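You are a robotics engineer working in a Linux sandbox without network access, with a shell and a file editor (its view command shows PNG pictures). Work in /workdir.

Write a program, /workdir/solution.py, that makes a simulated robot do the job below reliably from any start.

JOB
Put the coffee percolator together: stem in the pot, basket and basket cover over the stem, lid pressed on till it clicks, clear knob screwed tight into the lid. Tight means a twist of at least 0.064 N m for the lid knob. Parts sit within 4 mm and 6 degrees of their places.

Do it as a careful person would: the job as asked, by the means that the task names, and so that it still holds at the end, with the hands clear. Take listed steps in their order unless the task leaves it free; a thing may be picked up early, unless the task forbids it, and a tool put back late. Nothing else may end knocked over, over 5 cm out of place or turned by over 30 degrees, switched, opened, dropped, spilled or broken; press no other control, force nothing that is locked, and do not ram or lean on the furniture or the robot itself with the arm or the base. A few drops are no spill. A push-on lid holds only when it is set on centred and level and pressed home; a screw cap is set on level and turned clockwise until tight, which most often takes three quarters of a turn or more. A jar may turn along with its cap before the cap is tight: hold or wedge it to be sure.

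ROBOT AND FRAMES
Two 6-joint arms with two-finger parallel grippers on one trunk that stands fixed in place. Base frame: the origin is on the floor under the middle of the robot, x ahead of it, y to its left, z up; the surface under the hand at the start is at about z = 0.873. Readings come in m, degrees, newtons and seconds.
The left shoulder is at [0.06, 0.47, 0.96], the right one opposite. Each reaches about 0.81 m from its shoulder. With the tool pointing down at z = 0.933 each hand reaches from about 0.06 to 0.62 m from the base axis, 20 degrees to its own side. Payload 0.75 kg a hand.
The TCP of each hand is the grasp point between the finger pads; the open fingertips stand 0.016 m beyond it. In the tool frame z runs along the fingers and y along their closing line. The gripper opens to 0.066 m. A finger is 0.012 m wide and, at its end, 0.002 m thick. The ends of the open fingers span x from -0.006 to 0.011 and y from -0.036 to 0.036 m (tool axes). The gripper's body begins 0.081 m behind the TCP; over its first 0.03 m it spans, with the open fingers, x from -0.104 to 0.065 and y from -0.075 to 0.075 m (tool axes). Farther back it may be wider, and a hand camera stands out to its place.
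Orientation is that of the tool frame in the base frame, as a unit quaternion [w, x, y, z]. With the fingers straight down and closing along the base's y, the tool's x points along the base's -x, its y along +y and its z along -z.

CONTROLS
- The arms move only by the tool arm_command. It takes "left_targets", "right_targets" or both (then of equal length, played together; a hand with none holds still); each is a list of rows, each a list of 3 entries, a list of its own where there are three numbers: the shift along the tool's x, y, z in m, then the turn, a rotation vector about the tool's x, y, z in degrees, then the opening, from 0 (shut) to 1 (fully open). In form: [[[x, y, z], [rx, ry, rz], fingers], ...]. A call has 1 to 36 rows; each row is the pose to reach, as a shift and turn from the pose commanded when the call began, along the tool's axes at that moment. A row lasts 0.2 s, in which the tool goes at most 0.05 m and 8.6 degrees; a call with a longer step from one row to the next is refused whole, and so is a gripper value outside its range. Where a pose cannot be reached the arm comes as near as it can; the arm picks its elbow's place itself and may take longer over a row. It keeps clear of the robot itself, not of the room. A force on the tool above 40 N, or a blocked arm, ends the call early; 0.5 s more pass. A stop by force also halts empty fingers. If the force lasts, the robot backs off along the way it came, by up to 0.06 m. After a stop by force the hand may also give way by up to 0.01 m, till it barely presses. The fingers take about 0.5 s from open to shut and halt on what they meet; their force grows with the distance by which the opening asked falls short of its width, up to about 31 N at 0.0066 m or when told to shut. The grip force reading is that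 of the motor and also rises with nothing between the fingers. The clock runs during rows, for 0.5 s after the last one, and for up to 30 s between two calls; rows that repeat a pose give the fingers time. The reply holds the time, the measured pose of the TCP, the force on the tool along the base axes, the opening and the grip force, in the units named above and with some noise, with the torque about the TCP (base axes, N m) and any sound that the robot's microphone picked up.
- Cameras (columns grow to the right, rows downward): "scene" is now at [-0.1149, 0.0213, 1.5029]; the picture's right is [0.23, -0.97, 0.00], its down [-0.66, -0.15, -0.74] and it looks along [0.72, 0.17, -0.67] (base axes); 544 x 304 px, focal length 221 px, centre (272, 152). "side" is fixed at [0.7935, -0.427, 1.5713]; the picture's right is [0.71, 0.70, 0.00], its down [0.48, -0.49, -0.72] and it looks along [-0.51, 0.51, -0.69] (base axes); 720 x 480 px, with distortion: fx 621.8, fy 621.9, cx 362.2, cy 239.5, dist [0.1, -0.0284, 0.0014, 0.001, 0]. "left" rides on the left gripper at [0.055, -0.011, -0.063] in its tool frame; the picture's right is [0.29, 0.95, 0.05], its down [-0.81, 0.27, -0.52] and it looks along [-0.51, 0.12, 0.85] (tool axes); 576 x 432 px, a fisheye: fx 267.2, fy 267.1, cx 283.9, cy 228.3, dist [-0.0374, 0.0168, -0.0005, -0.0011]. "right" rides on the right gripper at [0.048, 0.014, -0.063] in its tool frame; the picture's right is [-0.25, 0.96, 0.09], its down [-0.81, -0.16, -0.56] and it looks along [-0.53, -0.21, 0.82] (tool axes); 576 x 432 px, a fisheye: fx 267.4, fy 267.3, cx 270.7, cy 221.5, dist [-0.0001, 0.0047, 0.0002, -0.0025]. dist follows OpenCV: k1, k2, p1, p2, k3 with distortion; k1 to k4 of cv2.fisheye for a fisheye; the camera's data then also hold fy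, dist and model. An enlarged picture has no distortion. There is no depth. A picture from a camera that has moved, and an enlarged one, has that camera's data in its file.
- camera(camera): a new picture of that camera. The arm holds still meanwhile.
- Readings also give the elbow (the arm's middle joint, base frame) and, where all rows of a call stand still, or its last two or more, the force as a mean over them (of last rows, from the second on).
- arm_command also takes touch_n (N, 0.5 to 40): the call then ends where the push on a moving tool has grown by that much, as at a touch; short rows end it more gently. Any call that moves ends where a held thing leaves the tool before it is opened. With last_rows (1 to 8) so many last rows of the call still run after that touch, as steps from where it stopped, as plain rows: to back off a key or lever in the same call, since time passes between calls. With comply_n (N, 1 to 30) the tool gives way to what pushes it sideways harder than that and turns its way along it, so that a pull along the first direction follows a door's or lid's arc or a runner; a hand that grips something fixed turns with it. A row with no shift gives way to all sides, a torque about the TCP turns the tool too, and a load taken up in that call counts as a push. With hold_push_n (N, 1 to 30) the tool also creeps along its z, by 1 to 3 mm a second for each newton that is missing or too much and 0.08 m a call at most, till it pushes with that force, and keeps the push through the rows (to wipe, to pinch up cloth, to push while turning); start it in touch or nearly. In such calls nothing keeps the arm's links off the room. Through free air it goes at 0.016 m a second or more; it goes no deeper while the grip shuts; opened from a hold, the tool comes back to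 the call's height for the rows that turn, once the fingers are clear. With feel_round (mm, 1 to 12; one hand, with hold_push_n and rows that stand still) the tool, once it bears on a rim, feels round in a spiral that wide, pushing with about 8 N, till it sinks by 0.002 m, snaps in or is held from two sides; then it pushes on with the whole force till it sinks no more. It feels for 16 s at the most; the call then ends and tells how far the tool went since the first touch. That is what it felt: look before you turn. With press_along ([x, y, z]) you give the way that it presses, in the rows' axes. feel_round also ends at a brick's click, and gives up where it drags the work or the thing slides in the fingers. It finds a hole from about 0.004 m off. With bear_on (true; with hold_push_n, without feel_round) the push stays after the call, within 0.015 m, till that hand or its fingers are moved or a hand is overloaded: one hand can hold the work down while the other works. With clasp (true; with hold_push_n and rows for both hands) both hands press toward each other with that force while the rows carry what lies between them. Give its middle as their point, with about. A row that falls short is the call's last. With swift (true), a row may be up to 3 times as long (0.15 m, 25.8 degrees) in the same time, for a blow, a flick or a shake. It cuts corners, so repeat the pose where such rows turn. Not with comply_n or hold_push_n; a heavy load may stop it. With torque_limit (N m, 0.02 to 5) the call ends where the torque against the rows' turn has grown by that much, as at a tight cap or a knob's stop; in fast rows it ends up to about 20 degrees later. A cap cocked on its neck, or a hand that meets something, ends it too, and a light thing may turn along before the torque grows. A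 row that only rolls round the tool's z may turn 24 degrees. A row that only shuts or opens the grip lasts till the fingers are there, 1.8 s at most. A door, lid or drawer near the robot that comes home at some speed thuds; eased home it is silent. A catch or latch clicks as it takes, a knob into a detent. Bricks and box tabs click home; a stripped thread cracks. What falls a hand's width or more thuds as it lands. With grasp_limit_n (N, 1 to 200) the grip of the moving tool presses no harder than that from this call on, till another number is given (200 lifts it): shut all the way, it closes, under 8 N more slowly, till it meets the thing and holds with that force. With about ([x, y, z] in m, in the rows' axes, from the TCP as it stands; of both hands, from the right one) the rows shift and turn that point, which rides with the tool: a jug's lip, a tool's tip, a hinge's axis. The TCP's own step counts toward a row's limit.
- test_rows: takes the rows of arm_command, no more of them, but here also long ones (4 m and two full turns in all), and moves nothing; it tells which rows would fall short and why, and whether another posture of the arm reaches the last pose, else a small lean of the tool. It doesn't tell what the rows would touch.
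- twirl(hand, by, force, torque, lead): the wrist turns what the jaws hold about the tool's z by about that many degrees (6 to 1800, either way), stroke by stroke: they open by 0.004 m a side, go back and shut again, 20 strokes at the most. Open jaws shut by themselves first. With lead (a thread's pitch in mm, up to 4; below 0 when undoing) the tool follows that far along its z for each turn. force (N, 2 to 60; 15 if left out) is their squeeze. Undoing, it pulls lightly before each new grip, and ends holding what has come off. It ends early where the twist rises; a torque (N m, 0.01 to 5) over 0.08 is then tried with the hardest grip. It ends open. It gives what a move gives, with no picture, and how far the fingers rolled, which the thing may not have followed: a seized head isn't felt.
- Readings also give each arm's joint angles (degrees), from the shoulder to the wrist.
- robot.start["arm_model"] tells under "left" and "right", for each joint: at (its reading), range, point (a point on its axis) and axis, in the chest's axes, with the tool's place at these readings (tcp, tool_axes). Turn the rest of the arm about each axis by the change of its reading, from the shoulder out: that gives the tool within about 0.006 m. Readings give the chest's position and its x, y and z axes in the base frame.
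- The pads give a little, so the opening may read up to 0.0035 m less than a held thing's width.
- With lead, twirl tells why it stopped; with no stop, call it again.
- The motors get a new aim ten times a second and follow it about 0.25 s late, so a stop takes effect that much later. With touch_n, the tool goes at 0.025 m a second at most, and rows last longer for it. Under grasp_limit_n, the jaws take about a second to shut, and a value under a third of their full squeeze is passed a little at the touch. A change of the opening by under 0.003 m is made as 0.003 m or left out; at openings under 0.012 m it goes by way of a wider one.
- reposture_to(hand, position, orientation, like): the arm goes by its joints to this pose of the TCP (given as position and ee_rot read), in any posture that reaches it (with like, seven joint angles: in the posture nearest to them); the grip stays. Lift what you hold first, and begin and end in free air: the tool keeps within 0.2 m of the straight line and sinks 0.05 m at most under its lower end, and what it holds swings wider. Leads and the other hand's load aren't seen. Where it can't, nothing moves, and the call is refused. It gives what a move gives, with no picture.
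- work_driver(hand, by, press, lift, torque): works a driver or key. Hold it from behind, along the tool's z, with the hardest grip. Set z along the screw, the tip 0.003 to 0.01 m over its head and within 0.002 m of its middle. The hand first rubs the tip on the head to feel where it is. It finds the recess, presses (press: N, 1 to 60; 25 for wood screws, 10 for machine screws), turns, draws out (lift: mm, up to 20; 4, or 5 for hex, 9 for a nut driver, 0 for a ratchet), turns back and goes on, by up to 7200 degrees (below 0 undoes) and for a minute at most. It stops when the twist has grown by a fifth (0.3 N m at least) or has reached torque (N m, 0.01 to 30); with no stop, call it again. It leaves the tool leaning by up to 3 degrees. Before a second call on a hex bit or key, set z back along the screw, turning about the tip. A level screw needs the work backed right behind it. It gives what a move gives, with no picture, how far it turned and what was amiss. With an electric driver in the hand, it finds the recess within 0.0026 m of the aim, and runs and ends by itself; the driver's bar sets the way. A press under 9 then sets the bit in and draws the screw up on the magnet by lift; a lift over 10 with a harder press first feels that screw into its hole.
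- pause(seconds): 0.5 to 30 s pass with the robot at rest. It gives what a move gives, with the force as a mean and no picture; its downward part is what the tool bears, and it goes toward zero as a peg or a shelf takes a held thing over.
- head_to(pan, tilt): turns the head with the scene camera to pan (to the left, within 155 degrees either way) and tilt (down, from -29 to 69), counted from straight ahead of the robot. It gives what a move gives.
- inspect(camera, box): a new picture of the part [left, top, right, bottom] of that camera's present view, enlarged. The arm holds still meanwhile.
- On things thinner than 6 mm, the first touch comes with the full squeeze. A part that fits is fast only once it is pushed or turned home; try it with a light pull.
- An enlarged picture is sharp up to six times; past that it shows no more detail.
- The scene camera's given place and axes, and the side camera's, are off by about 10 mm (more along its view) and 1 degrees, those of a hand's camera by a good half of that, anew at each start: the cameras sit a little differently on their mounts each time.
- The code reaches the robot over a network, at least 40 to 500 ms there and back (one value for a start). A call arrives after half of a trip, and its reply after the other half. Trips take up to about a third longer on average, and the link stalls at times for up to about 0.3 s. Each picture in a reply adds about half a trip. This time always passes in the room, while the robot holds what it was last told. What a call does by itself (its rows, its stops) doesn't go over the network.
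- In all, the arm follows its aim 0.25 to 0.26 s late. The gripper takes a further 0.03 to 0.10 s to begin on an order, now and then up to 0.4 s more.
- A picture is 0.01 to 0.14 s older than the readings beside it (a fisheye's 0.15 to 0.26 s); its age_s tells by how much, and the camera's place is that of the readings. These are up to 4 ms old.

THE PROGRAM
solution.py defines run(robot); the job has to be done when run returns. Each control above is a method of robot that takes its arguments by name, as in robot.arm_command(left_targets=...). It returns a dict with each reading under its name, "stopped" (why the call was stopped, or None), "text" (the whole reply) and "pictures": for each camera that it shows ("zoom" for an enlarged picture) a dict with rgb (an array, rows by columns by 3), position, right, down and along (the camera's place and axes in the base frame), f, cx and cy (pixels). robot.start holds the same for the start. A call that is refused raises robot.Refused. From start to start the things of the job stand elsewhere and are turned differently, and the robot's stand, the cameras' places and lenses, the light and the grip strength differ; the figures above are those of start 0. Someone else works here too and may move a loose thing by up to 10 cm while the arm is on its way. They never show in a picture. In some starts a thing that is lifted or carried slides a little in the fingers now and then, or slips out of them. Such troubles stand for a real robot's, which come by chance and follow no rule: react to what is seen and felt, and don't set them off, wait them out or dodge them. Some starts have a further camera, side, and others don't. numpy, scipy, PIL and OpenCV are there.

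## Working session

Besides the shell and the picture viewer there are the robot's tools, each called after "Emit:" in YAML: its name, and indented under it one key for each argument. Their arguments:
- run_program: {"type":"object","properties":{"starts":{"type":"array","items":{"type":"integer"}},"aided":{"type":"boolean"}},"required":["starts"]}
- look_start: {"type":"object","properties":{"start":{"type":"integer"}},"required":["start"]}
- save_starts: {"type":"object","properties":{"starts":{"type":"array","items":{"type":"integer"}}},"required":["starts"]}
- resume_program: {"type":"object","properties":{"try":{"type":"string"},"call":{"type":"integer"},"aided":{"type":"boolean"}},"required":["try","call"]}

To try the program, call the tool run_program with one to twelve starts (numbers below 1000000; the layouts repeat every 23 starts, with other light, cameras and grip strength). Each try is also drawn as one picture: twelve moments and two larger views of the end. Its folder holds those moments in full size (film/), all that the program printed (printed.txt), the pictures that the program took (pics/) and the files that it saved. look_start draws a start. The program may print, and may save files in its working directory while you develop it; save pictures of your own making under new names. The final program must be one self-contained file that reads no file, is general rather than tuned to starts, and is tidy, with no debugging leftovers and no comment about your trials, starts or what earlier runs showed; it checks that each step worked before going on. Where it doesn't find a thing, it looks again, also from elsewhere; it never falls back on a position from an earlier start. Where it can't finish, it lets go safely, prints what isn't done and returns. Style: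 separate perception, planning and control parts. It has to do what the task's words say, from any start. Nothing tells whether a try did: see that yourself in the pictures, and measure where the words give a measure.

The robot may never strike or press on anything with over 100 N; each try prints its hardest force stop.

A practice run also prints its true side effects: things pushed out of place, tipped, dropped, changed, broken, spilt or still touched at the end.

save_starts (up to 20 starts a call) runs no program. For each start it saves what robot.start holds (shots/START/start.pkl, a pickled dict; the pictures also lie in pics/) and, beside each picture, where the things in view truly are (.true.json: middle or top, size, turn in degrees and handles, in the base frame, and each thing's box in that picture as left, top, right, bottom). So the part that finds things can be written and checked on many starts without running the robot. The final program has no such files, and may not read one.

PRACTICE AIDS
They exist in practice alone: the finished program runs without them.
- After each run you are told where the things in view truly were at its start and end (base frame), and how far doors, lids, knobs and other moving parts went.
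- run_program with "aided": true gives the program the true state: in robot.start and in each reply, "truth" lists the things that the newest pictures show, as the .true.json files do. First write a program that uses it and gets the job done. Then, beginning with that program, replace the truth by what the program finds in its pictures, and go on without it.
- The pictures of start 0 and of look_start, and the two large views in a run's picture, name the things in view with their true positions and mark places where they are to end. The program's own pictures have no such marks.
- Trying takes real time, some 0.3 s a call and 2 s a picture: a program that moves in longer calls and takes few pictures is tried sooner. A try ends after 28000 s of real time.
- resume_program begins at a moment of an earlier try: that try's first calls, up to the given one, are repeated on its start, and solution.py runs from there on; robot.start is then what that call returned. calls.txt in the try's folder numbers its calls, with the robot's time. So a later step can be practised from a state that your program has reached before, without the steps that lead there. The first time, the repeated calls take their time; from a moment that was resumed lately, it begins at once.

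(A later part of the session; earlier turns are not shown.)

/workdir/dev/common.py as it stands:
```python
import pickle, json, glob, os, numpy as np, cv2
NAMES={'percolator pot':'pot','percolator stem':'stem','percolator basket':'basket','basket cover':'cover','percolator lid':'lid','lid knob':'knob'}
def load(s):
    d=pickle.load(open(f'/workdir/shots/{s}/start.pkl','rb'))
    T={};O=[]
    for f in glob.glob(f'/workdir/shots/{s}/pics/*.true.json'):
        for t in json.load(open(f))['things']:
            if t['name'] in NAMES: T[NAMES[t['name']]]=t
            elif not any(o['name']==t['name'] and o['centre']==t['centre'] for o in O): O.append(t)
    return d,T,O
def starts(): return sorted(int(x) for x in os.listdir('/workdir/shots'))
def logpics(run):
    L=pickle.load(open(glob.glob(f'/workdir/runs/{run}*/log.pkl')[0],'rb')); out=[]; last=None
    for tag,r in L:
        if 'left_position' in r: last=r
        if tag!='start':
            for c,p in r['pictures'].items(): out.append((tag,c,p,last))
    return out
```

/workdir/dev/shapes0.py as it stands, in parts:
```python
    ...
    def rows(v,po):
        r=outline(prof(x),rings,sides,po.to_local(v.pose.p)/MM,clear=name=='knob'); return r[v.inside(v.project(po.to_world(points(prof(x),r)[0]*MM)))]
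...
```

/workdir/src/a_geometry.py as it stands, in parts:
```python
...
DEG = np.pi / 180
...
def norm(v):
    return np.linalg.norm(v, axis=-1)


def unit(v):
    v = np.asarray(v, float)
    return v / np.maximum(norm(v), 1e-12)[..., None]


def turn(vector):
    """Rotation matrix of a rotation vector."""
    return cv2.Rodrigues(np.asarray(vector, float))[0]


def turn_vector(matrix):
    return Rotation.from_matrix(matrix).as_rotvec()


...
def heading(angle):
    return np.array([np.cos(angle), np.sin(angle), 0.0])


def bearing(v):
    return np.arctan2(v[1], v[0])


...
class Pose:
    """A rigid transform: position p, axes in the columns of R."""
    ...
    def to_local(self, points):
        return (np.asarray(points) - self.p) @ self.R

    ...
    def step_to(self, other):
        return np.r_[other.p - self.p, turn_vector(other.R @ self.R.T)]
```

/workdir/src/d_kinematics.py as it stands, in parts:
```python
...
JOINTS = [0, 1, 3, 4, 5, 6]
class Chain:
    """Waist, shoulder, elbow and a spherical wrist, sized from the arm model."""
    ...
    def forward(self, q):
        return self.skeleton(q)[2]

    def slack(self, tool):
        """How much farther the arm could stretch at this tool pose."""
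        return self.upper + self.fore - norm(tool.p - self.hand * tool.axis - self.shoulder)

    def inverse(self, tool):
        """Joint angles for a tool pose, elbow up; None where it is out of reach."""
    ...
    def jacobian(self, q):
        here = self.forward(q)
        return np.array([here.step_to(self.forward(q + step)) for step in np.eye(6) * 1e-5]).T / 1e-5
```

View /workdir/start0/pics/000_side.png

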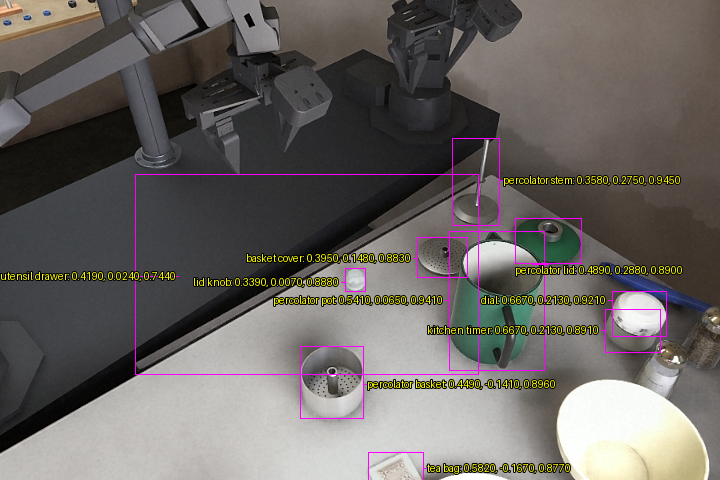

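```bash
cd /workdir && cat > dev/lay.py <<'E'
import sys; sys.path.insert(0,'/workdir/dev')
from common import *
for s in range(23):
    d,T,O=load(s)
    o=f'{s:2d} '
    for k in ('pot','stem','basket','cover','lid','knob'):
        if k in T:
            c=T[k]['centre']; o+=f"{k[:3]}({c[0]:.2f},{c[1]:+.2f}|{np.hypot(c[0]-.06,c[1]-.47):.2f},{np.hypot(c[0]-.06,c[1]+.47):.2f}) "
        else: o+=k+' none '
    h=T['pot'].get('handles'); 
    try:
        hp=np.array(h[0] if not isinstance(h[0],dict) else list(h[0].values())[-1]); o+=f" h{np.degrees(np.arctan2(hp[1]-T['pot']['centre'][1],hp[0]-T['pot']['centre'][0])):.0f}"
    except Exception as e: o+=str(h)
    print(o, 'side' in d['pictures'])
d,T,O=load(0); print(T['pot']); print(d['arm_model']['left']['range'])
E
python3 dev/lay.py; cat runs/006_start0/printed.txt | tail -30; ls runs/006_start0
```

```text
 0 pot(0.54,+0.07|0.63,0.72) ste(0.36,+0.28|0.36,0.80) bas(0.45,-0.14|0.72,0.51) cov(0.40,+0.15|0.46,0.70) lid(0.49,+0.29|0.47,0.87) kno(0.34,+0.01|0.54,0.55)  h-44 True
 1 pot(0.50,+0.04|0.61,0.67) ste(0.37,+0.24|0.38,0.78) bas(0.50,+0.21|0.51,0.81) cov(0.38,+0.11|0.49,0.66) lid(0.47,-0.18|0.77,0.50) kno(0.34,-0.02|0.57,0.53)  h-79 True
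 2 pot(0.55,+0.04|0.65,0.71) ste(0.41,-0.04|0.61,0.56) bas(0.45,-0.17|0.75,0.49) cov(0.54,+0.17|0.57,0.80) lid(0.39,+0.17|0.45,0.72) kno(0.43,+0.05|0.56,0.64)  h-3 True
 3 pot(0.58,-0.03|0.72,0.68) ste(0.40,+0.20|0.43,0.75) bas(0.43,-0.22|0.78,0.45) cov(0.42,+0.07|0.54,0.65) lid(0.52,+0.13|0.57,0.76) kno(0.41,-0.03|0.61,0.56)  h-55 True
 4 pot(0.51,+0.06|0.61,0.70) ste(0.32,+0.27|0.33,0.78) bas(0.46,+0.29|0.43,0.86) cov(0.37,+0.17|0.43,0.71) lid(0.38,-0.04|0.60,0.54) kno(0.31,+0.12|0.43,0.64)  h-95 True
 5 pot(0.53,+0.04|0.64,0.69) ste(0.44,+0.29|0.42,0.85) bas(0.52,+0.21|0.53,0.82) cov(0.41,+0.19|0.45,0.75) lid(0.46,-0.13|0.72,0.53) kno(0.69,+0.12|0.72,0.87)  h-105 True
 6 pot(0.50,+0.13|0.56,0.74) ste(0.34,+0.29|0.33,0.80) bas(0.38,-0.11|0.66,0.48) cov(0.34,+0.11|0.46,0.65) lid(0.45,+0.29|0.43,0.85) kno(0.42,+0.02|0.58,0.60)  h-147 True
 7 pot(0.59,+0.05|0.68,0.75) ste(0.38,+0.28|0.37,0.82) bas(0.52,+0.29|0.49,0.88) cov(0.41,+0.02|0.57,0.61) lid(0.43,-0.19|0.76,0.47) kno(0.46,+0.20|0.48,0.79)  h95 True
 8 pot(0.51,+0.01|0.64,0.66) ste(0.35,+0.23|0.38,0.76) bas(0.35,-0.06|0.61,0.50) cov(0.36,+0.10|0.48,0.64) lid(0.45,+0.19|0.48,0.77) kno(0.38,-0.17|0.72,0.44)  h-56 True
 9 pot(0.52,+0.01|0.65,0.66) ste(0.41,+0.26|0.41,0.81) bas(0.37,-0.10|0.65,0.49) cov(0.35,+0.09|0.48,0.63) lid(0.48,+0.17|0.52,0.76) kno(0.37,-0.01|0.57,0.56)  h13 True
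10 pot(0.52,+0.05|0.62,0.70) ste(0.33,+0.28|0.33,0.79) bas(0.44,+0.27|0.43,0.83) cov(0.37,+0.01|0.56,0.57) lid(0.47,-0.18|0.77,0.50) kno(0.40,+0.35|0.36,0.89)  h-31 True
11 pot(0.49,+0.11|0.56,0.72) ste(0.34,+0.25|0.36,0.78) bas(0.46,+0.27|0.45,0.84) cov(0.32,+0.07|0.47,0.60) lid(0.41,-0.07|0.64,0.53) kno(0.40,+0.20|0.43,0.76)  h25 True
12 pot(0.51,+0.03|0.63,0.67) ste(0.31,+0.25|0.34,0.76) bas(0.38,-0.20|0.74,0.41) cov(0.33,+0.03|0.51,0.57) lid(0.43,+0.23|0.44,0.80) kno(0.52,-0.09|0.72,0.60)  h138 True
13 pot(0.50,-0.05|0.68,0.61) ste(0.36,+0.24|0.38,0.77) bas(0.33,-0.11|0.64,0.45) cov(0.36,+0.08|0.49,0.63) lid(0.47,+0.28|0.45,0.86) kno(0.45,+0.18|0.49,0.75)  h-75 True
14 pot(0.54,+0.06|0.63,0.71) ste(0.29,+0.31|0.28,0.81) bas(0.41,+0.31|0.38,0.86) cov(0.31,+0.18|0.39,0.69) lid(0.40,-0.03|0.60,0.56) kno(0.40,+0.23|0.42,0.78)  h-81 True
15 pot(0.59,+0.02|0.70,0.72) ste(0.38,+0.16|0.45,0.71) bas(0.48,+0.26|0.47,0.85) cov(0.40,+0.06|0.53,0.63) lid(0.45,-0.24|0.81,0.45) kno(0.38,-0.04|0.60,0.54)  h-24 True
16 pot(0.54,+0.20|0.55,0.82) ste(0.36,+0.33|0.33,0.85) bas(0.46,+0.06|0.57,0.66) cov(0.36,+0.19|0.41,0.73) lid(0.49,+0.32|0.46,0.90) kno(0.58,+0.03|0.69,0.72)  h-9 True
17 pot(0.47,+0.14|0.52,0.73) ste(0.27,+0.36|0.24,0.85) bas(0.47,+0.38|0.42,0.94) cov(0.33,+0.14|0.43,0.67) lid(0.45,-0.10|0.69,0.54) kno(0.36,+0.03|0.53,0.59)  h-56 True
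18 pot(0.50,+0.08|0.59,0.70) ste(0.34,+0.26|0.35,0.78) bas(0.44,+0.28|0.43,0.84) cov(0.37,+0.15|0.45,0.70) lid(0.46,-0.08|0.68,0.56) kno(0.34,+0.04|0.52,0.58)  h-75 True
19 pot(0.57,+0.07|0.65,0.74) ste(0.40,+0.25|0.41,0.80) bas(0.53,+0.21|0.54,0.83) cov(0.39,+0.12|0.48,0.67) lid(0.51,-0.18|0.79,0.53) kno(0.40,+0.02|0.57,0.59)  h-166 True
20 pot(0.56,-0.00|0.68,0.68) ste(0.44,+0.13|0.51,0.71) bas(0.54,+0.20|0.55,0.83) cov(0.41,+0.03|0.56,0.61) lid(0.44,-0.22|0.79,0.45) kno(0.47,-0.13|0.73,0.53)  h-83 True
21 pot(0.42,+0.04|0.56,0.63) ste(0.31,+0.02|0.52,0.55) bas(0.36,-0.14|0.68,0.45) cov(0.33,+0.19|0.39,0.71) lid(0.46,+0.20|0.48,0.78) kno(0.54,-0.01|0.68,0.66)  h99 True
22 pot(0.53,-0.01|0.67,0.66) ste(0.43,+0.22|0.45,0.78) bas(0.56,+0.22|0.56,0.85) cov(0.41,+0.11|0.50,0.68) lid(0.44,-0.18|0.75,0.48) kno(0.34,-0.10|0.63,0.46)  h30 True
{'name': 'percolator pot', 'centre': [0.541, 0.065, 0.941], 'size': [0.165, 0.104, 0.135], 'yaw': -45.0, 'tilt': 0, 'foot_top_z': [0.873, 1.009], 'handles': [[0.594, 0.013, 0.955]], 'box': [142, 243, 215, 350]}
[[-175.0, 175.0], [-104.0, 70.0], [0.0, 0.0], [2.0, 178.0], [-175.0, 175.0], [-105.0, 126.0], [-175.0, 175.0]]
[-0.03444809  0.07568848  0.01828077] [ 0.00000000e+00 -1.19270801e-14  5.08888749e-14 -7.46219006e-16
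 -3.81666562e-14  0.00000000e+00]
calls.txt
ctl.pkl
film
film.png
pics
printed.txt
solution.py
```

```bash
cd /workdir && cat > dev/t_cal.py <<'E'
import pickle
NAMES={'percolator pot':'pot','percolator stem':'stem','percolator basket':'basket','basket cover':'cover','percolator lid':'lid','lid knob':'knob'}
def fish(p,L):
    L=np.atleast_2d(L); r=np.hypot(L[:,0],L[:,1])+1e-12; t=np.arctan2(r,L[:,2]); k=p['dist']; td=t*(1+k[0]*t**2+k[1]*t**4+k[2]*t**6+k[3]*t**8)
    return np.c_[p['f']*L[:,0]/r*td+p['cx'],p['fy']*L[:,1]/r*td+p['cy']]
def campose(p): return Pose(p['position'],Rotation.from_matrix(np.c_[p['right'],p['down'],p['along']]).as_matrix())
def run(robot):
    side='left'; ch=Chain(robot.start,side); LOG=[]
    T={NAMES[t['name']]:t for t in robot.start['truth'] if t['name'] in NAMES}
    S=dict(lag=np.zeros(6),d=np.array([0.3,0.68,0.3,0.17,0.08,0.32])*DEG,q=None,r=robot.start,dirs=np.zeros(6))
    def read(r):
        q=np.array(r[side+'_joint angles'])[JOINTS]*DEG; J=ch.jacobian(q)[:3]
        return q+J.T@np.linalg.solve(J@J.T+np.eye(3)*0.04,r[side+'_position']-ch.forward(q).p)
    S['q']=read(robot.start); p0=robot.start['pictures'][side]; mount=ch.forward(S['q']).inverse()@campose(p0)
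    def go(qd,hold=1,grip=1):
        q=S['q']; dq=qd-q; mv=abs(dq)>0.05*DEG; lag=np.where(mv,np.sign(dq)*S['d'],S['lag']*0.8); dq=dq*mv
        st=ch.forward(q).step_to(ch.forward(qd)); n=int(max(3,norm(st[:3])/0.025+1,norm(st[3:])/DEG/5.5+1))
        if n>30: go((q+qd)/2); return go(qd)
        base=ch.forward(q+S['lag']).inverse(); rows=[]
        for k in range(1,n+1):
            X=base@ch.forward(q+dq*k/n+lag); rows.append([list(X.p),list(turn_vector(X.R)/DEG),grip])
        r=robot.arm_command(**{side+'_targets':rows+rows[-1:]*hold}); q1=read(r)
        new=q+dq+lag-q1; moved=abs(q1-q)>0.08*DEG
        S['lag']=np.where(moved,np.sign(q1-q)*S['d'],new); S['dirs']=q1-q; S['q']=q1; S['r']=r
        LOG.append(('move',q1,qd,{k:v for k,v in r.items() if k not in('truth','pictures','text')}))
    def shoot():
        cam=ch.forward(S['q'])@mount; n=0
        for k in ('stem','lid','cover','pot','basket'):
            if k not in T or n>=3: continue
            L=cam.to_local(T[k]['centre']); c=fish(p0,L)[0]; w=((0.075 if k in('stem','pot') else 0.052)/norm(L)+0.09)*p0['f']
            if min(c[0],c[1],576-c[0],432-c[1])<0.7*w or L[2]/norm(L)<0.7: continue
            try: r=robot.inspect(camera=side,box=[int(x) for x in(max(0,c[0]-w),max(0,c[1]-w),min(576,c[0]+w),min(432,c[1]+w))])
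            except robot.Refused as e: print(e); continue
            LOG.append(('pic',k,r['pictures']['zoom'])); n+=1
    for g in (1,0.3):
        go(S['q'],4,g); LOG.append(('pic','fingers',robot.inspect(camera=side,box=[130,100,450,420])['pictures']['zoom']))
    rng=np.random.default_rng(1); n=0
    while n<26:
        P=np.array([rng.uniform(0.28,0.55),rng.uniform(0.08,0.3),rng.uniform(1.07,1.15)]); out=bearing(P-ch.shoulder)
        R=turn(heading(out+rng.normal()*0.8-np.pi/2)*rng.uniform(0,30)*DEG)@turn([0,0,out+rng.uniform(-170,170)*DEG])@np.diag([-1.,1,-1])
        q=ch.inverse(Pose(P,R))
        if q is None or ch.slack(Pose(P,R))<0.01: continue
        cam=Pose(P,R)@mount
        if sum(unit(cam.to_local(T[k]['centre']))[2]>0.82 for k in T if k!='knob')<2: continue
        n+=1; go(q); shoot()
        if n in(3,9):
            for j in range(6):
                for sg in(1,-1):
                    go(S['q']+sg*np.eye(6)[j]*2.5*DEG); go(S['q']-sg*np.eye(6)[j]*2.5*DEG); shoot()
    pickle.dump((robot.start,T,LOG),open('cal.pkl','wb'))
E
cat src/a_geometry.py src/d_kinematics.py dev/t_cal.py > solution.py
```

```text
(no output)
```

Emit:
run_program:
  starts: [0,5,8]
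  aided: true

```text
start 0: the program crashed; ended at 156 s after 166 calls; force stops 0; side effects: none; picture: runs/007_start0/film.png
truly, at the start (base frame, m): percolator pot middle [0.541, 0.065, 0.941], turned -45.0 degrees; percolator stem middle [0.358, 0.275, 0.945], turned -163.0 degrees; percolator basket middle [0.449, -0.141, 0.896], turned 26.0 degrees; basket cover middle [0.395, 0.148, 0.883], turned -98.0 degrees; percolator lid middle [0.489, 0.288, 0.89], turned -48.0 degrees; lid knob middle [0.339, 0.007, 0.888], turned 55.0 degrees; tea bag middle [0.582, -0.167, 0.877]; tea strainer middle [0.342, -0.152, 0.735], turned -86.0 degrees; tea bag middle [0.572, -0.231, 0.877]; wooden spoon middle [0.343, 0.15, 0.72], turned -94.0 degrees; dial middle [0.667, 0.213, 0.921], turned to 0.0 degrees (shut 0.0, open 355.0); utensil drawer middle [0.419, 0.024, 0.744], slid to 0.0425 (shut 0.0, open 0.36); kitchen timer middle [0.667, 0.213, 0.891], turned -82.0 degrees
truly, at the end (base frame, m): percolator pot middle [0.541, 0.065, 0.941], turned -45.0 degrees; percolator stem middle [0.358, 0.275, 0.945], turned -163.0 degrees; percolator basket middle [0.449, -0.141, 0.896], turned 26.0 degrees; basket cover middle [0.395, 0.148, 0.883], turned -98.0 degrees; percolator lid middle [0.489, 0.288, 0.89], turned -48.0 degrees; lid knob middle [0.339, 0.007, 0.888], turned 55.0 degrees; dial middle [0.667, 0.213, 0.921], turned to 0.0 degrees (shut 0.0, open 355.0); kitchen timer middle [0.667, 0.213, 0.891], turned -82.0 degrees; salt shaker middle [0.729, 0.152, 0.917], turned -93.0 degrees; pepper shaker middle [0.747, 0.244, 0.917], turned -96.0 degrees; dish brush middle [0.694, 0.301, 0.892], turned 1.0 degrees; cereal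 bowl middle [0.749, 0.018, 0.909], turned -66.0 degrees; tea bag middle [0.582, -0.167, 0.877]; utensil drawer middle [0.419, 0.024, 0.744], slid to 0.0425 (shut 0.0, open 0.36); tea strainer middle [0.342, -0.152, 0.735], turned -86.0 degrees; tea bag middle [0.572, -0.231, 0.877]
truly, parts that move: dial turns from 0 (shut) to 355 (open) degrees: 0 at the start, 0 to 0 on the way, 0 at the end; utensil drawer slides from 0 (shut) to 360 (open) mm: 42.5 at the start, 42.5 to 42.5 on the way, 42.5 at the end
Traceback (most recent call last):
  File "solution.py", line 189, in run
    n+=1; go(q); shoot()
          ~~^^^
  File "solution.py", line 166, in go
    r=robot.arm_command(**{side+'_targets':rows+rows[-1:]*hold}); q1=read(r)
Refused: row 1 steps farther than a row can; nothing moved

start 5: the program crashed; ended at 123 s after 166 calls; force stops 0; side effects: none; picture: runs/007_start5/film.png
truly, at the start (base frame, m): percolator pot middle [0.528, 0.037, 0.933], turned -106.0 degrees; percolator stem middle [0.436, 0.288, 0.937], turned -75.0 degrees; percolator basket middle [0.52, 0.209, 0.889], turned -7.0 degrees; basket cover middle [0.413, 0.187, 0.877], turned -100.0 degrees; percolator lid middle [0.46, -0.127, 0.883], turned -49.0 degrees; lid knob middle [0.69, 0.124, 0.881], turned 13.0 degrees; tea strainer middle [0.364, -0.144, 0.731], turned -87.0 degrees; wooden spoon middle [0.369, 0.157, 0.714], turned -95.0 degrees; tea bag middle [0.616, -0.164, 0.871]; tea bag middle [0.606, -0.228, 0.871]; utensil drawer middle [0.444, 0.03, 0.738], slid to 0.0545 (shut 0.0, open 0.36); dial middle [0.692, 0.234, 0.915], turned to 0.0 degrees (shut 0.0, open 355.0)
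truly, at the end (base frame, m): percolator pot middle [0.528, 0.037, 0.933], turned -106.0 degrees; percolator stem middle [0.436, 0.288, 0.937], turned -75.0 degrees; percolator basket middle [0.52, 0.209, 0.889], turned -7.0 degrees; basket cover middle [0.413, 0.187, 0.877], turned -100.0 degrees; percolator lid middle [0.46, -0.127, 0.883], turned -49.0 degrees; lid knob middle [0.69, 0.124, 0.881], turned 13.0 degrees; dial middle [0.692, 0.234, 0.915], turned to 0.0 degrees (shut 0.0, open 355.0); kitchen timer middle [0.692, 0.234, 0.885], turned -59.0 degrees; pepper shaker middle [0.787, 0.244, 0.911], turned -97.0 degrees; cereal bowl middle [0.784, 0.04, 0.904], turned -99.0 degrees; dish brush middle [0.754, 0.305, 0.888], turned -7.0 degrees; salt shaker middle [0.865, 0.191, 0.913], turned -55.0 degrees; utensil drawer middle [0.444, 0.03, 0.738], slid to 0.0545 (shut 0.0, open 0.36); tea strainer middle [0.364, -0.144, 0.731], turned -87.0 degrees; tea bag middle [0.616, -0.164, 0.871]; wooden spoon middle [0.369, 0.157, 0.714], turned -95.0 degrees
truly, parts that move: utensil drawer slides from 0 (shut) to 360 (open) mm: 54.5 at the start, 54.5 to 54.5 on the way, 54.5 at the end; dial turns from 0 (shut) to 355 (open) degrees: 0 at the start, 0 to 0 on the way, 0 at the end
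Traceback (most recent call last):
  File "solution.py", line 189, in run
    n+=1; go(q); shoot()
          ~~^^^
  File "solution.py", line 166, in go
    r=robot.arm_command(**{side+'_targets':rows+rows[-1:]*hold}); q1=read(r)
Refused: row 1 steps farther than a row can; nothing moved

start 8: the program crashed; ended at 120 s after 96 calls; force stops 0; side effects: none; picture: runs/007_start8/film.png
truly, at the start (base frame, m): percolator pot middle [0.508, 0.014, 0.931], turned -56.0 degrees; percolator stem middle [0.353, 0.227, 0.935], turned 62.0 degrees; percolator basket middle [0.351, -0.061, 0.888], turned -163.0 degrees; basket cover middle [0.358, 0.095, 0.876], turned -69.0 degrees; percolator lid middle [0.449, 0.192, 0.882], turned 175.0 degrees; lid knob middle [0.38, -0.173, 0.88], turned -49.0 degrees; dial middle [0.604, 0.182, 0.914], turned to 0.0 degrees (shut 0.0, open 355.0); kitchen timer middle [0.604, 0.182, 0.884], turned -79.0 degrees; utensil drawer middle [0.467, -0.046, 0.737], slid to 0.0 (shut 0.0, open 0.36); tea bag middle [0.613, -0.214, 0.87]
truly, at the end (base frame, m): percolator pot middle [0.508, 0.014, 0.931], turned -56.0 degrees; percolator stem middle [0.353, 0.227, 0.935], turned 62.0 degrees; percolator basket middle [0.351, -0.061, 0.888], turned -163.0 degrees; basket cover middle [0.358, 0.095, 0.876], turned -69.0 degrees; percolator lid middle [0.449, 0.192, 0.882], turned 175.0 degrees; lid knob middle [0.38, -0.173, 0.88], turned -49.0 degrees; dial middle [0.604, 0.182, 0.914], turned to 0.0 degrees (shut 0.0, open 355.0); kitchen timer middle [0.604, 0.182, 0.884], turned -79.0 degrees; pepper shaker middle [0.719, 0.216, 0.914], turned -88.0 degrees; dish brush middle [0.677, 0.271, 0.887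], turned 2.0 degrees; salt shaker middle [0.781, 0.141, 0.91], turned -108.0 degrees; cereal bowl middle [0.787, -0.007, 0.9], turned -128.0 degrees; spray bottle trigger middle [0.909, 0.094, 1.092], turned to -0.0 degrees (shut 0.0, open 20.0); utensil drawer middle [0.467, -0.046, 0.737], slid to 0.0 (shut 0.0, open 0.36); tea bag middle [0.613, -0.214, 0.87]; spray bottle middle [0.919, 0.058, 1.001], turned -74.0 degrees
truly, parts that move: dial turns from 0 (shut) to 355 (open) degrees: 0 at the start, 0 to 0 on the way, 0 at the end; utensil drawer slides from 0 (shut) to 360 (open) mm: 0 at the start, 0 to 0 on the way, 0 at the end; spray bottle trigger turns from 0 (shut) to 20 (open) degrees: -0 at the start, -0 to -0 on the way, -0 at the end
Traceback (most recent call last):
  File "solution.py", line 189, in run
    n+=1; go(q); shoot()
          ~~^^^
  File "solution.py", line 166, in go
    r=robot.arm_command(**{side+'_targets':rows+rows[-1:]*hold}); q1=read(r)
Refused: row 1 steps farther than a row can; nothing moved
```

```bash
cd /workdir && python3 - <<'E'
s=open('dev/t_cal.py').read()
s=s.replace("st=ch.forward(q).step_to(ch.forward(qd)); n=int(max(3,norm(st[:3])/0.025+1,norm(st[3:])/DEG/5.5+1))","st=np.array([ch.jacobian(q+dq*f)@dq for f in(0,.25,.5,.75,1)]); n=int(max(3,norm(st[:,:3]).max()/0.025+1,norm(st[:,3:]).max()/DEG/5.5+1))")
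open('dev/t_cal.py','w').write(s)
E
cat src/a_geometry.py src/d_kinematics.py dev/t_cal.py > solution.py; rm -rf runs/007*
```

```text
(no output)
```

Emit:
run_program:
  starts: [0,5,8]
  aided: true

```text
start 0: the program ran to its end; ended at 259 s after 232 calls; force stops 0; side effects: none; picture: runs/008_start0/film.png
truly, at the start (base frame, m): percolator pot middle [0.541, 0.065, 0.941], turned -45.0 degrees; percolator stem middle [0.358, 0.275, 0.945], turned -163.0 degrees; percolator basket middle [0.449, -0.141, 0.896], turned 26.0 degrees; basket cover middle [0.395, 0.148, 0.883], turned -98.0 degrees; percolator lid middle [0.489, 0.288, 0.89], turned -48.0 degrees; lid knob middle [0.339, 0.007, 0.888], turned 55.0 degrees; tea bag middle [0.582, -0.167, 0.877]; tea strainer middle [0.342, -0.152, 0.735], turned -86.0 degrees; tea bag middle [0.572, -0.231, 0.877]; wooden spoon middle [0.343, 0.15, 0.72], turned -94.0 degrees; dial middle [0.667, 0.213, 0.921], turned to 0.0 degrees (shut 0.0, open 355.0); utensil drawer middle [0.419, 0.024, 0.744], slid to 0.0425 (shut 0.0, open 0.36); kitchen timer middle [0.667, 0.213, 0.891], turned -82.0 degrees
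truly, at the end (base frame, m): percolator pot middle [0.541, 0.065, 0.941], turned -45.0 degrees; percolator stem middle [0.358, 0.275, 0.945], turned -163.0 degrees; percolator basket middle [0.449, -0.141, 0.896], turned 26.0 degrees; basket cover middle [0.395, 0.148, 0.883], turned -98.0 degrees; percolator lid middle [0.489, 0.288, 0.89], turned -48.0 degrees; lid knob middle [0.339, 0.007, 0.888], turned 55.0 degrees; tea bag middle [0.582, -0.167, 0.877]; tea strainer middle [0.342, -0.152, 0.735], turned -86.0 degrees; tea bag middle [0.572, -0.231, 0.877]; dial middle [0.667, 0.213, 0.921], turned to 0.0 degrees (shut 0.0, open 355.0); utensil drawer middle [0.419, 0.024, 0.744], slid to 0.0425 (shut 0.0, open 0.36); wooden spoon middle [0.343, 0.15, 0.72], turned -94.0 degrees; kitchen timer middle [0.667, 0.213, 0.891], turned -82.0 degrees
truly, parts that move: dial turns from 0 (shut) to 355 (open) degrees: 0 at the start, 0 to 0 on the way, 0 at the end; utensil drawer slides from 0 (shut) to 360 (open) mm: 42.5 at the start, 42.5 to 42.5 on the way, 42.5 at the end

start 5: the program ran to its end; ended at 223 s after 231 calls; force stops 0; side effects: none; picture: runs/008_start5/film.png
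truly, at the start (base frame, m): percolator pot middle [0.528, 0.037, 0.933], turned -106.0 degrees; percolator stem middle [0.436, 0.288, 0.937], turned -75.0 degrees; percolator basket middle [0.52, 0.209, 0.889], turned -7.0 degrees; basket cover middle [0.413, 0.187, 0.877], turned -100.0 degrees; percolator lid middle [0.46, -0.127, 0.883], turned -49.0 degrees; lid knob middle [0.69, 0.124, 0.881], turned 13.0 degrees; tea strainer middle [0.364, -0.144, 0.731], turned -87.0 degrees; wooden spoon middle [0.369, 0.157, 0.714], turned -95.0 degrees; tea bag middle [0.616, -0.164, 0.871]; tea bag middle [0.606, -0.228, 0.871]; utensil drawer middle [0.444, 0.03, 0.738], slid to 0.0545 (shut 0.0, open 0.36); dial middle [0.692, 0.234, 0.915], turned to 0.0 degrees (shut 0.0, open 355.0)
truly, at the end (base frame, m): percolator pot middle [0.528, 0.037, 0.933], turned -106.0 degrees; percolator stem middle [0.436, 0.288, 0.937], turned -75.0 degrees; percolator basket middle [0.52, 0.209, 0.889], turned -7.0 degrees; basket cover middle [0.413, 0.187, 0.877], turned -100.0 degrees; percolator lid middle [0.46, -0.127, 0.883], turned -49.0 degrees; lid knob middle [0.69, 0.124, 0.881], turned 13.0 degrees; dial middle [0.692, 0.234, 0.915], turned to 0.0 degrees (shut 0.0, open 355.0); kitchen timer middle [0.692, 0.234, 0.885], turned -59.0 degrees; wooden spoon middle [0.369, 0.157, 0.714], turned -95.0 degrees; utensil drawer middle [0.444, 0.03, 0.738], slid to 0.0545 (shut 0.0, open 0.36); tea strainer middle [0.364, -0.144, 0.731], turned -87.0 degrees; pepper shaker middle [0.787, 0.244, 0.911], turned -97.0 degrees; tea bag middle [0.616, -0.164, 0.871]; dish brush middle [0.754, 0.305, 0.888], turned -7.0 degrees; tea bag middle [0.606, -0.228, 0.871];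 enamel mug middle [0.573, -0.333, 0.905], turned 177.0 degrees
truly, parts that move: utensil drawer slides from 0 (shut) to 360 (open) mm: 54.5 at the start, 54.5 to 54.5 on the way, 54.5 at the end; dial turns from 0 (shut) to 355 (open) degrees: 0 at the start, 0 to 0 on the way, 0 at the end

start 8: the program ran to its end; ended at 336 s after 229 calls; force stops 0; side effects: none; picture: runs/008_start8/film.png
truly, at the start (base frame, m): percolator pot middle [0.508, 0.014, 0.931], turned -56.0 degrees; percolator stem middle [0.353, 0.227, 0.935], turned 62.0 degrees; percolator basket middle [0.351, -0.061, 0.888], turned -163.0 degrees; basket cover middle [0.358, 0.095, 0.876], turned -69.0 degrees; percolator lid middle [0.449, 0.192, 0.882], turned 175.0 degrees; lid knob middle [0.38, -0.173, 0.88], turned -49.0 degrees; dial middle [0.604, 0.182, 0.914], turned to 0.0 degrees (shut 0.0, open 355.0); kitchen timer middle [0.604, 0.182, 0.884], turned -79.0 degrees; utensil drawer middle [0.467, -0.046, 0.737], slid to 0.0 (shut 0.0, open 0.36); tea bag middle [0.613, -0.214, 0.87]
truly, at the end (base frame, m): percolator pot middle [0.508, 0.014, 0.931], turned -56.0 degrees; percolator stem middle [0.353, 0.227, 0.935], turned 62.0 degrees; percolator basket middle [0.351, -0.061, 0.888], turned -163.0 degrees; basket cover middle [0.358, 0.095, 0.876], turned -69.0 degrees; percolator lid middle [0.449, 0.192, 0.882], turned 175.0 degrees; lid knob middle [0.38, -0.173, 0.88], turned -49.0 degrees; dial middle [0.604, 0.182, 0.914], turned to 0.0 degrees (shut 0.0, open 355.0); kitchen timer middle [0.604, 0.182, 0.884], turned -79.0 degrees; utensil drawer middle [0.467, -0.046, 0.737], slid to 0.0 (shut 0.0, open 0.36); tea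 bag middle [0.613, -0.214, 0.87]; pepper shaker middle [0.719, 0.216, 0.914], turned -88.0 degrees
truly, parts that move: dial turns from 0 (shut) to 355 (open) degrees: 0 at the start, 0 to 0 on the way, 0 at the end; utensil drawer slides from 0 (shut) to 360 (open) mm: 0 at the start, 0 to 0 on the way, 0 at the end; spray bottle trigger turns from 0 (shut) to 20 (open) degrees: -0 at the start, -0 to -0 on the way, -0 at the end
```

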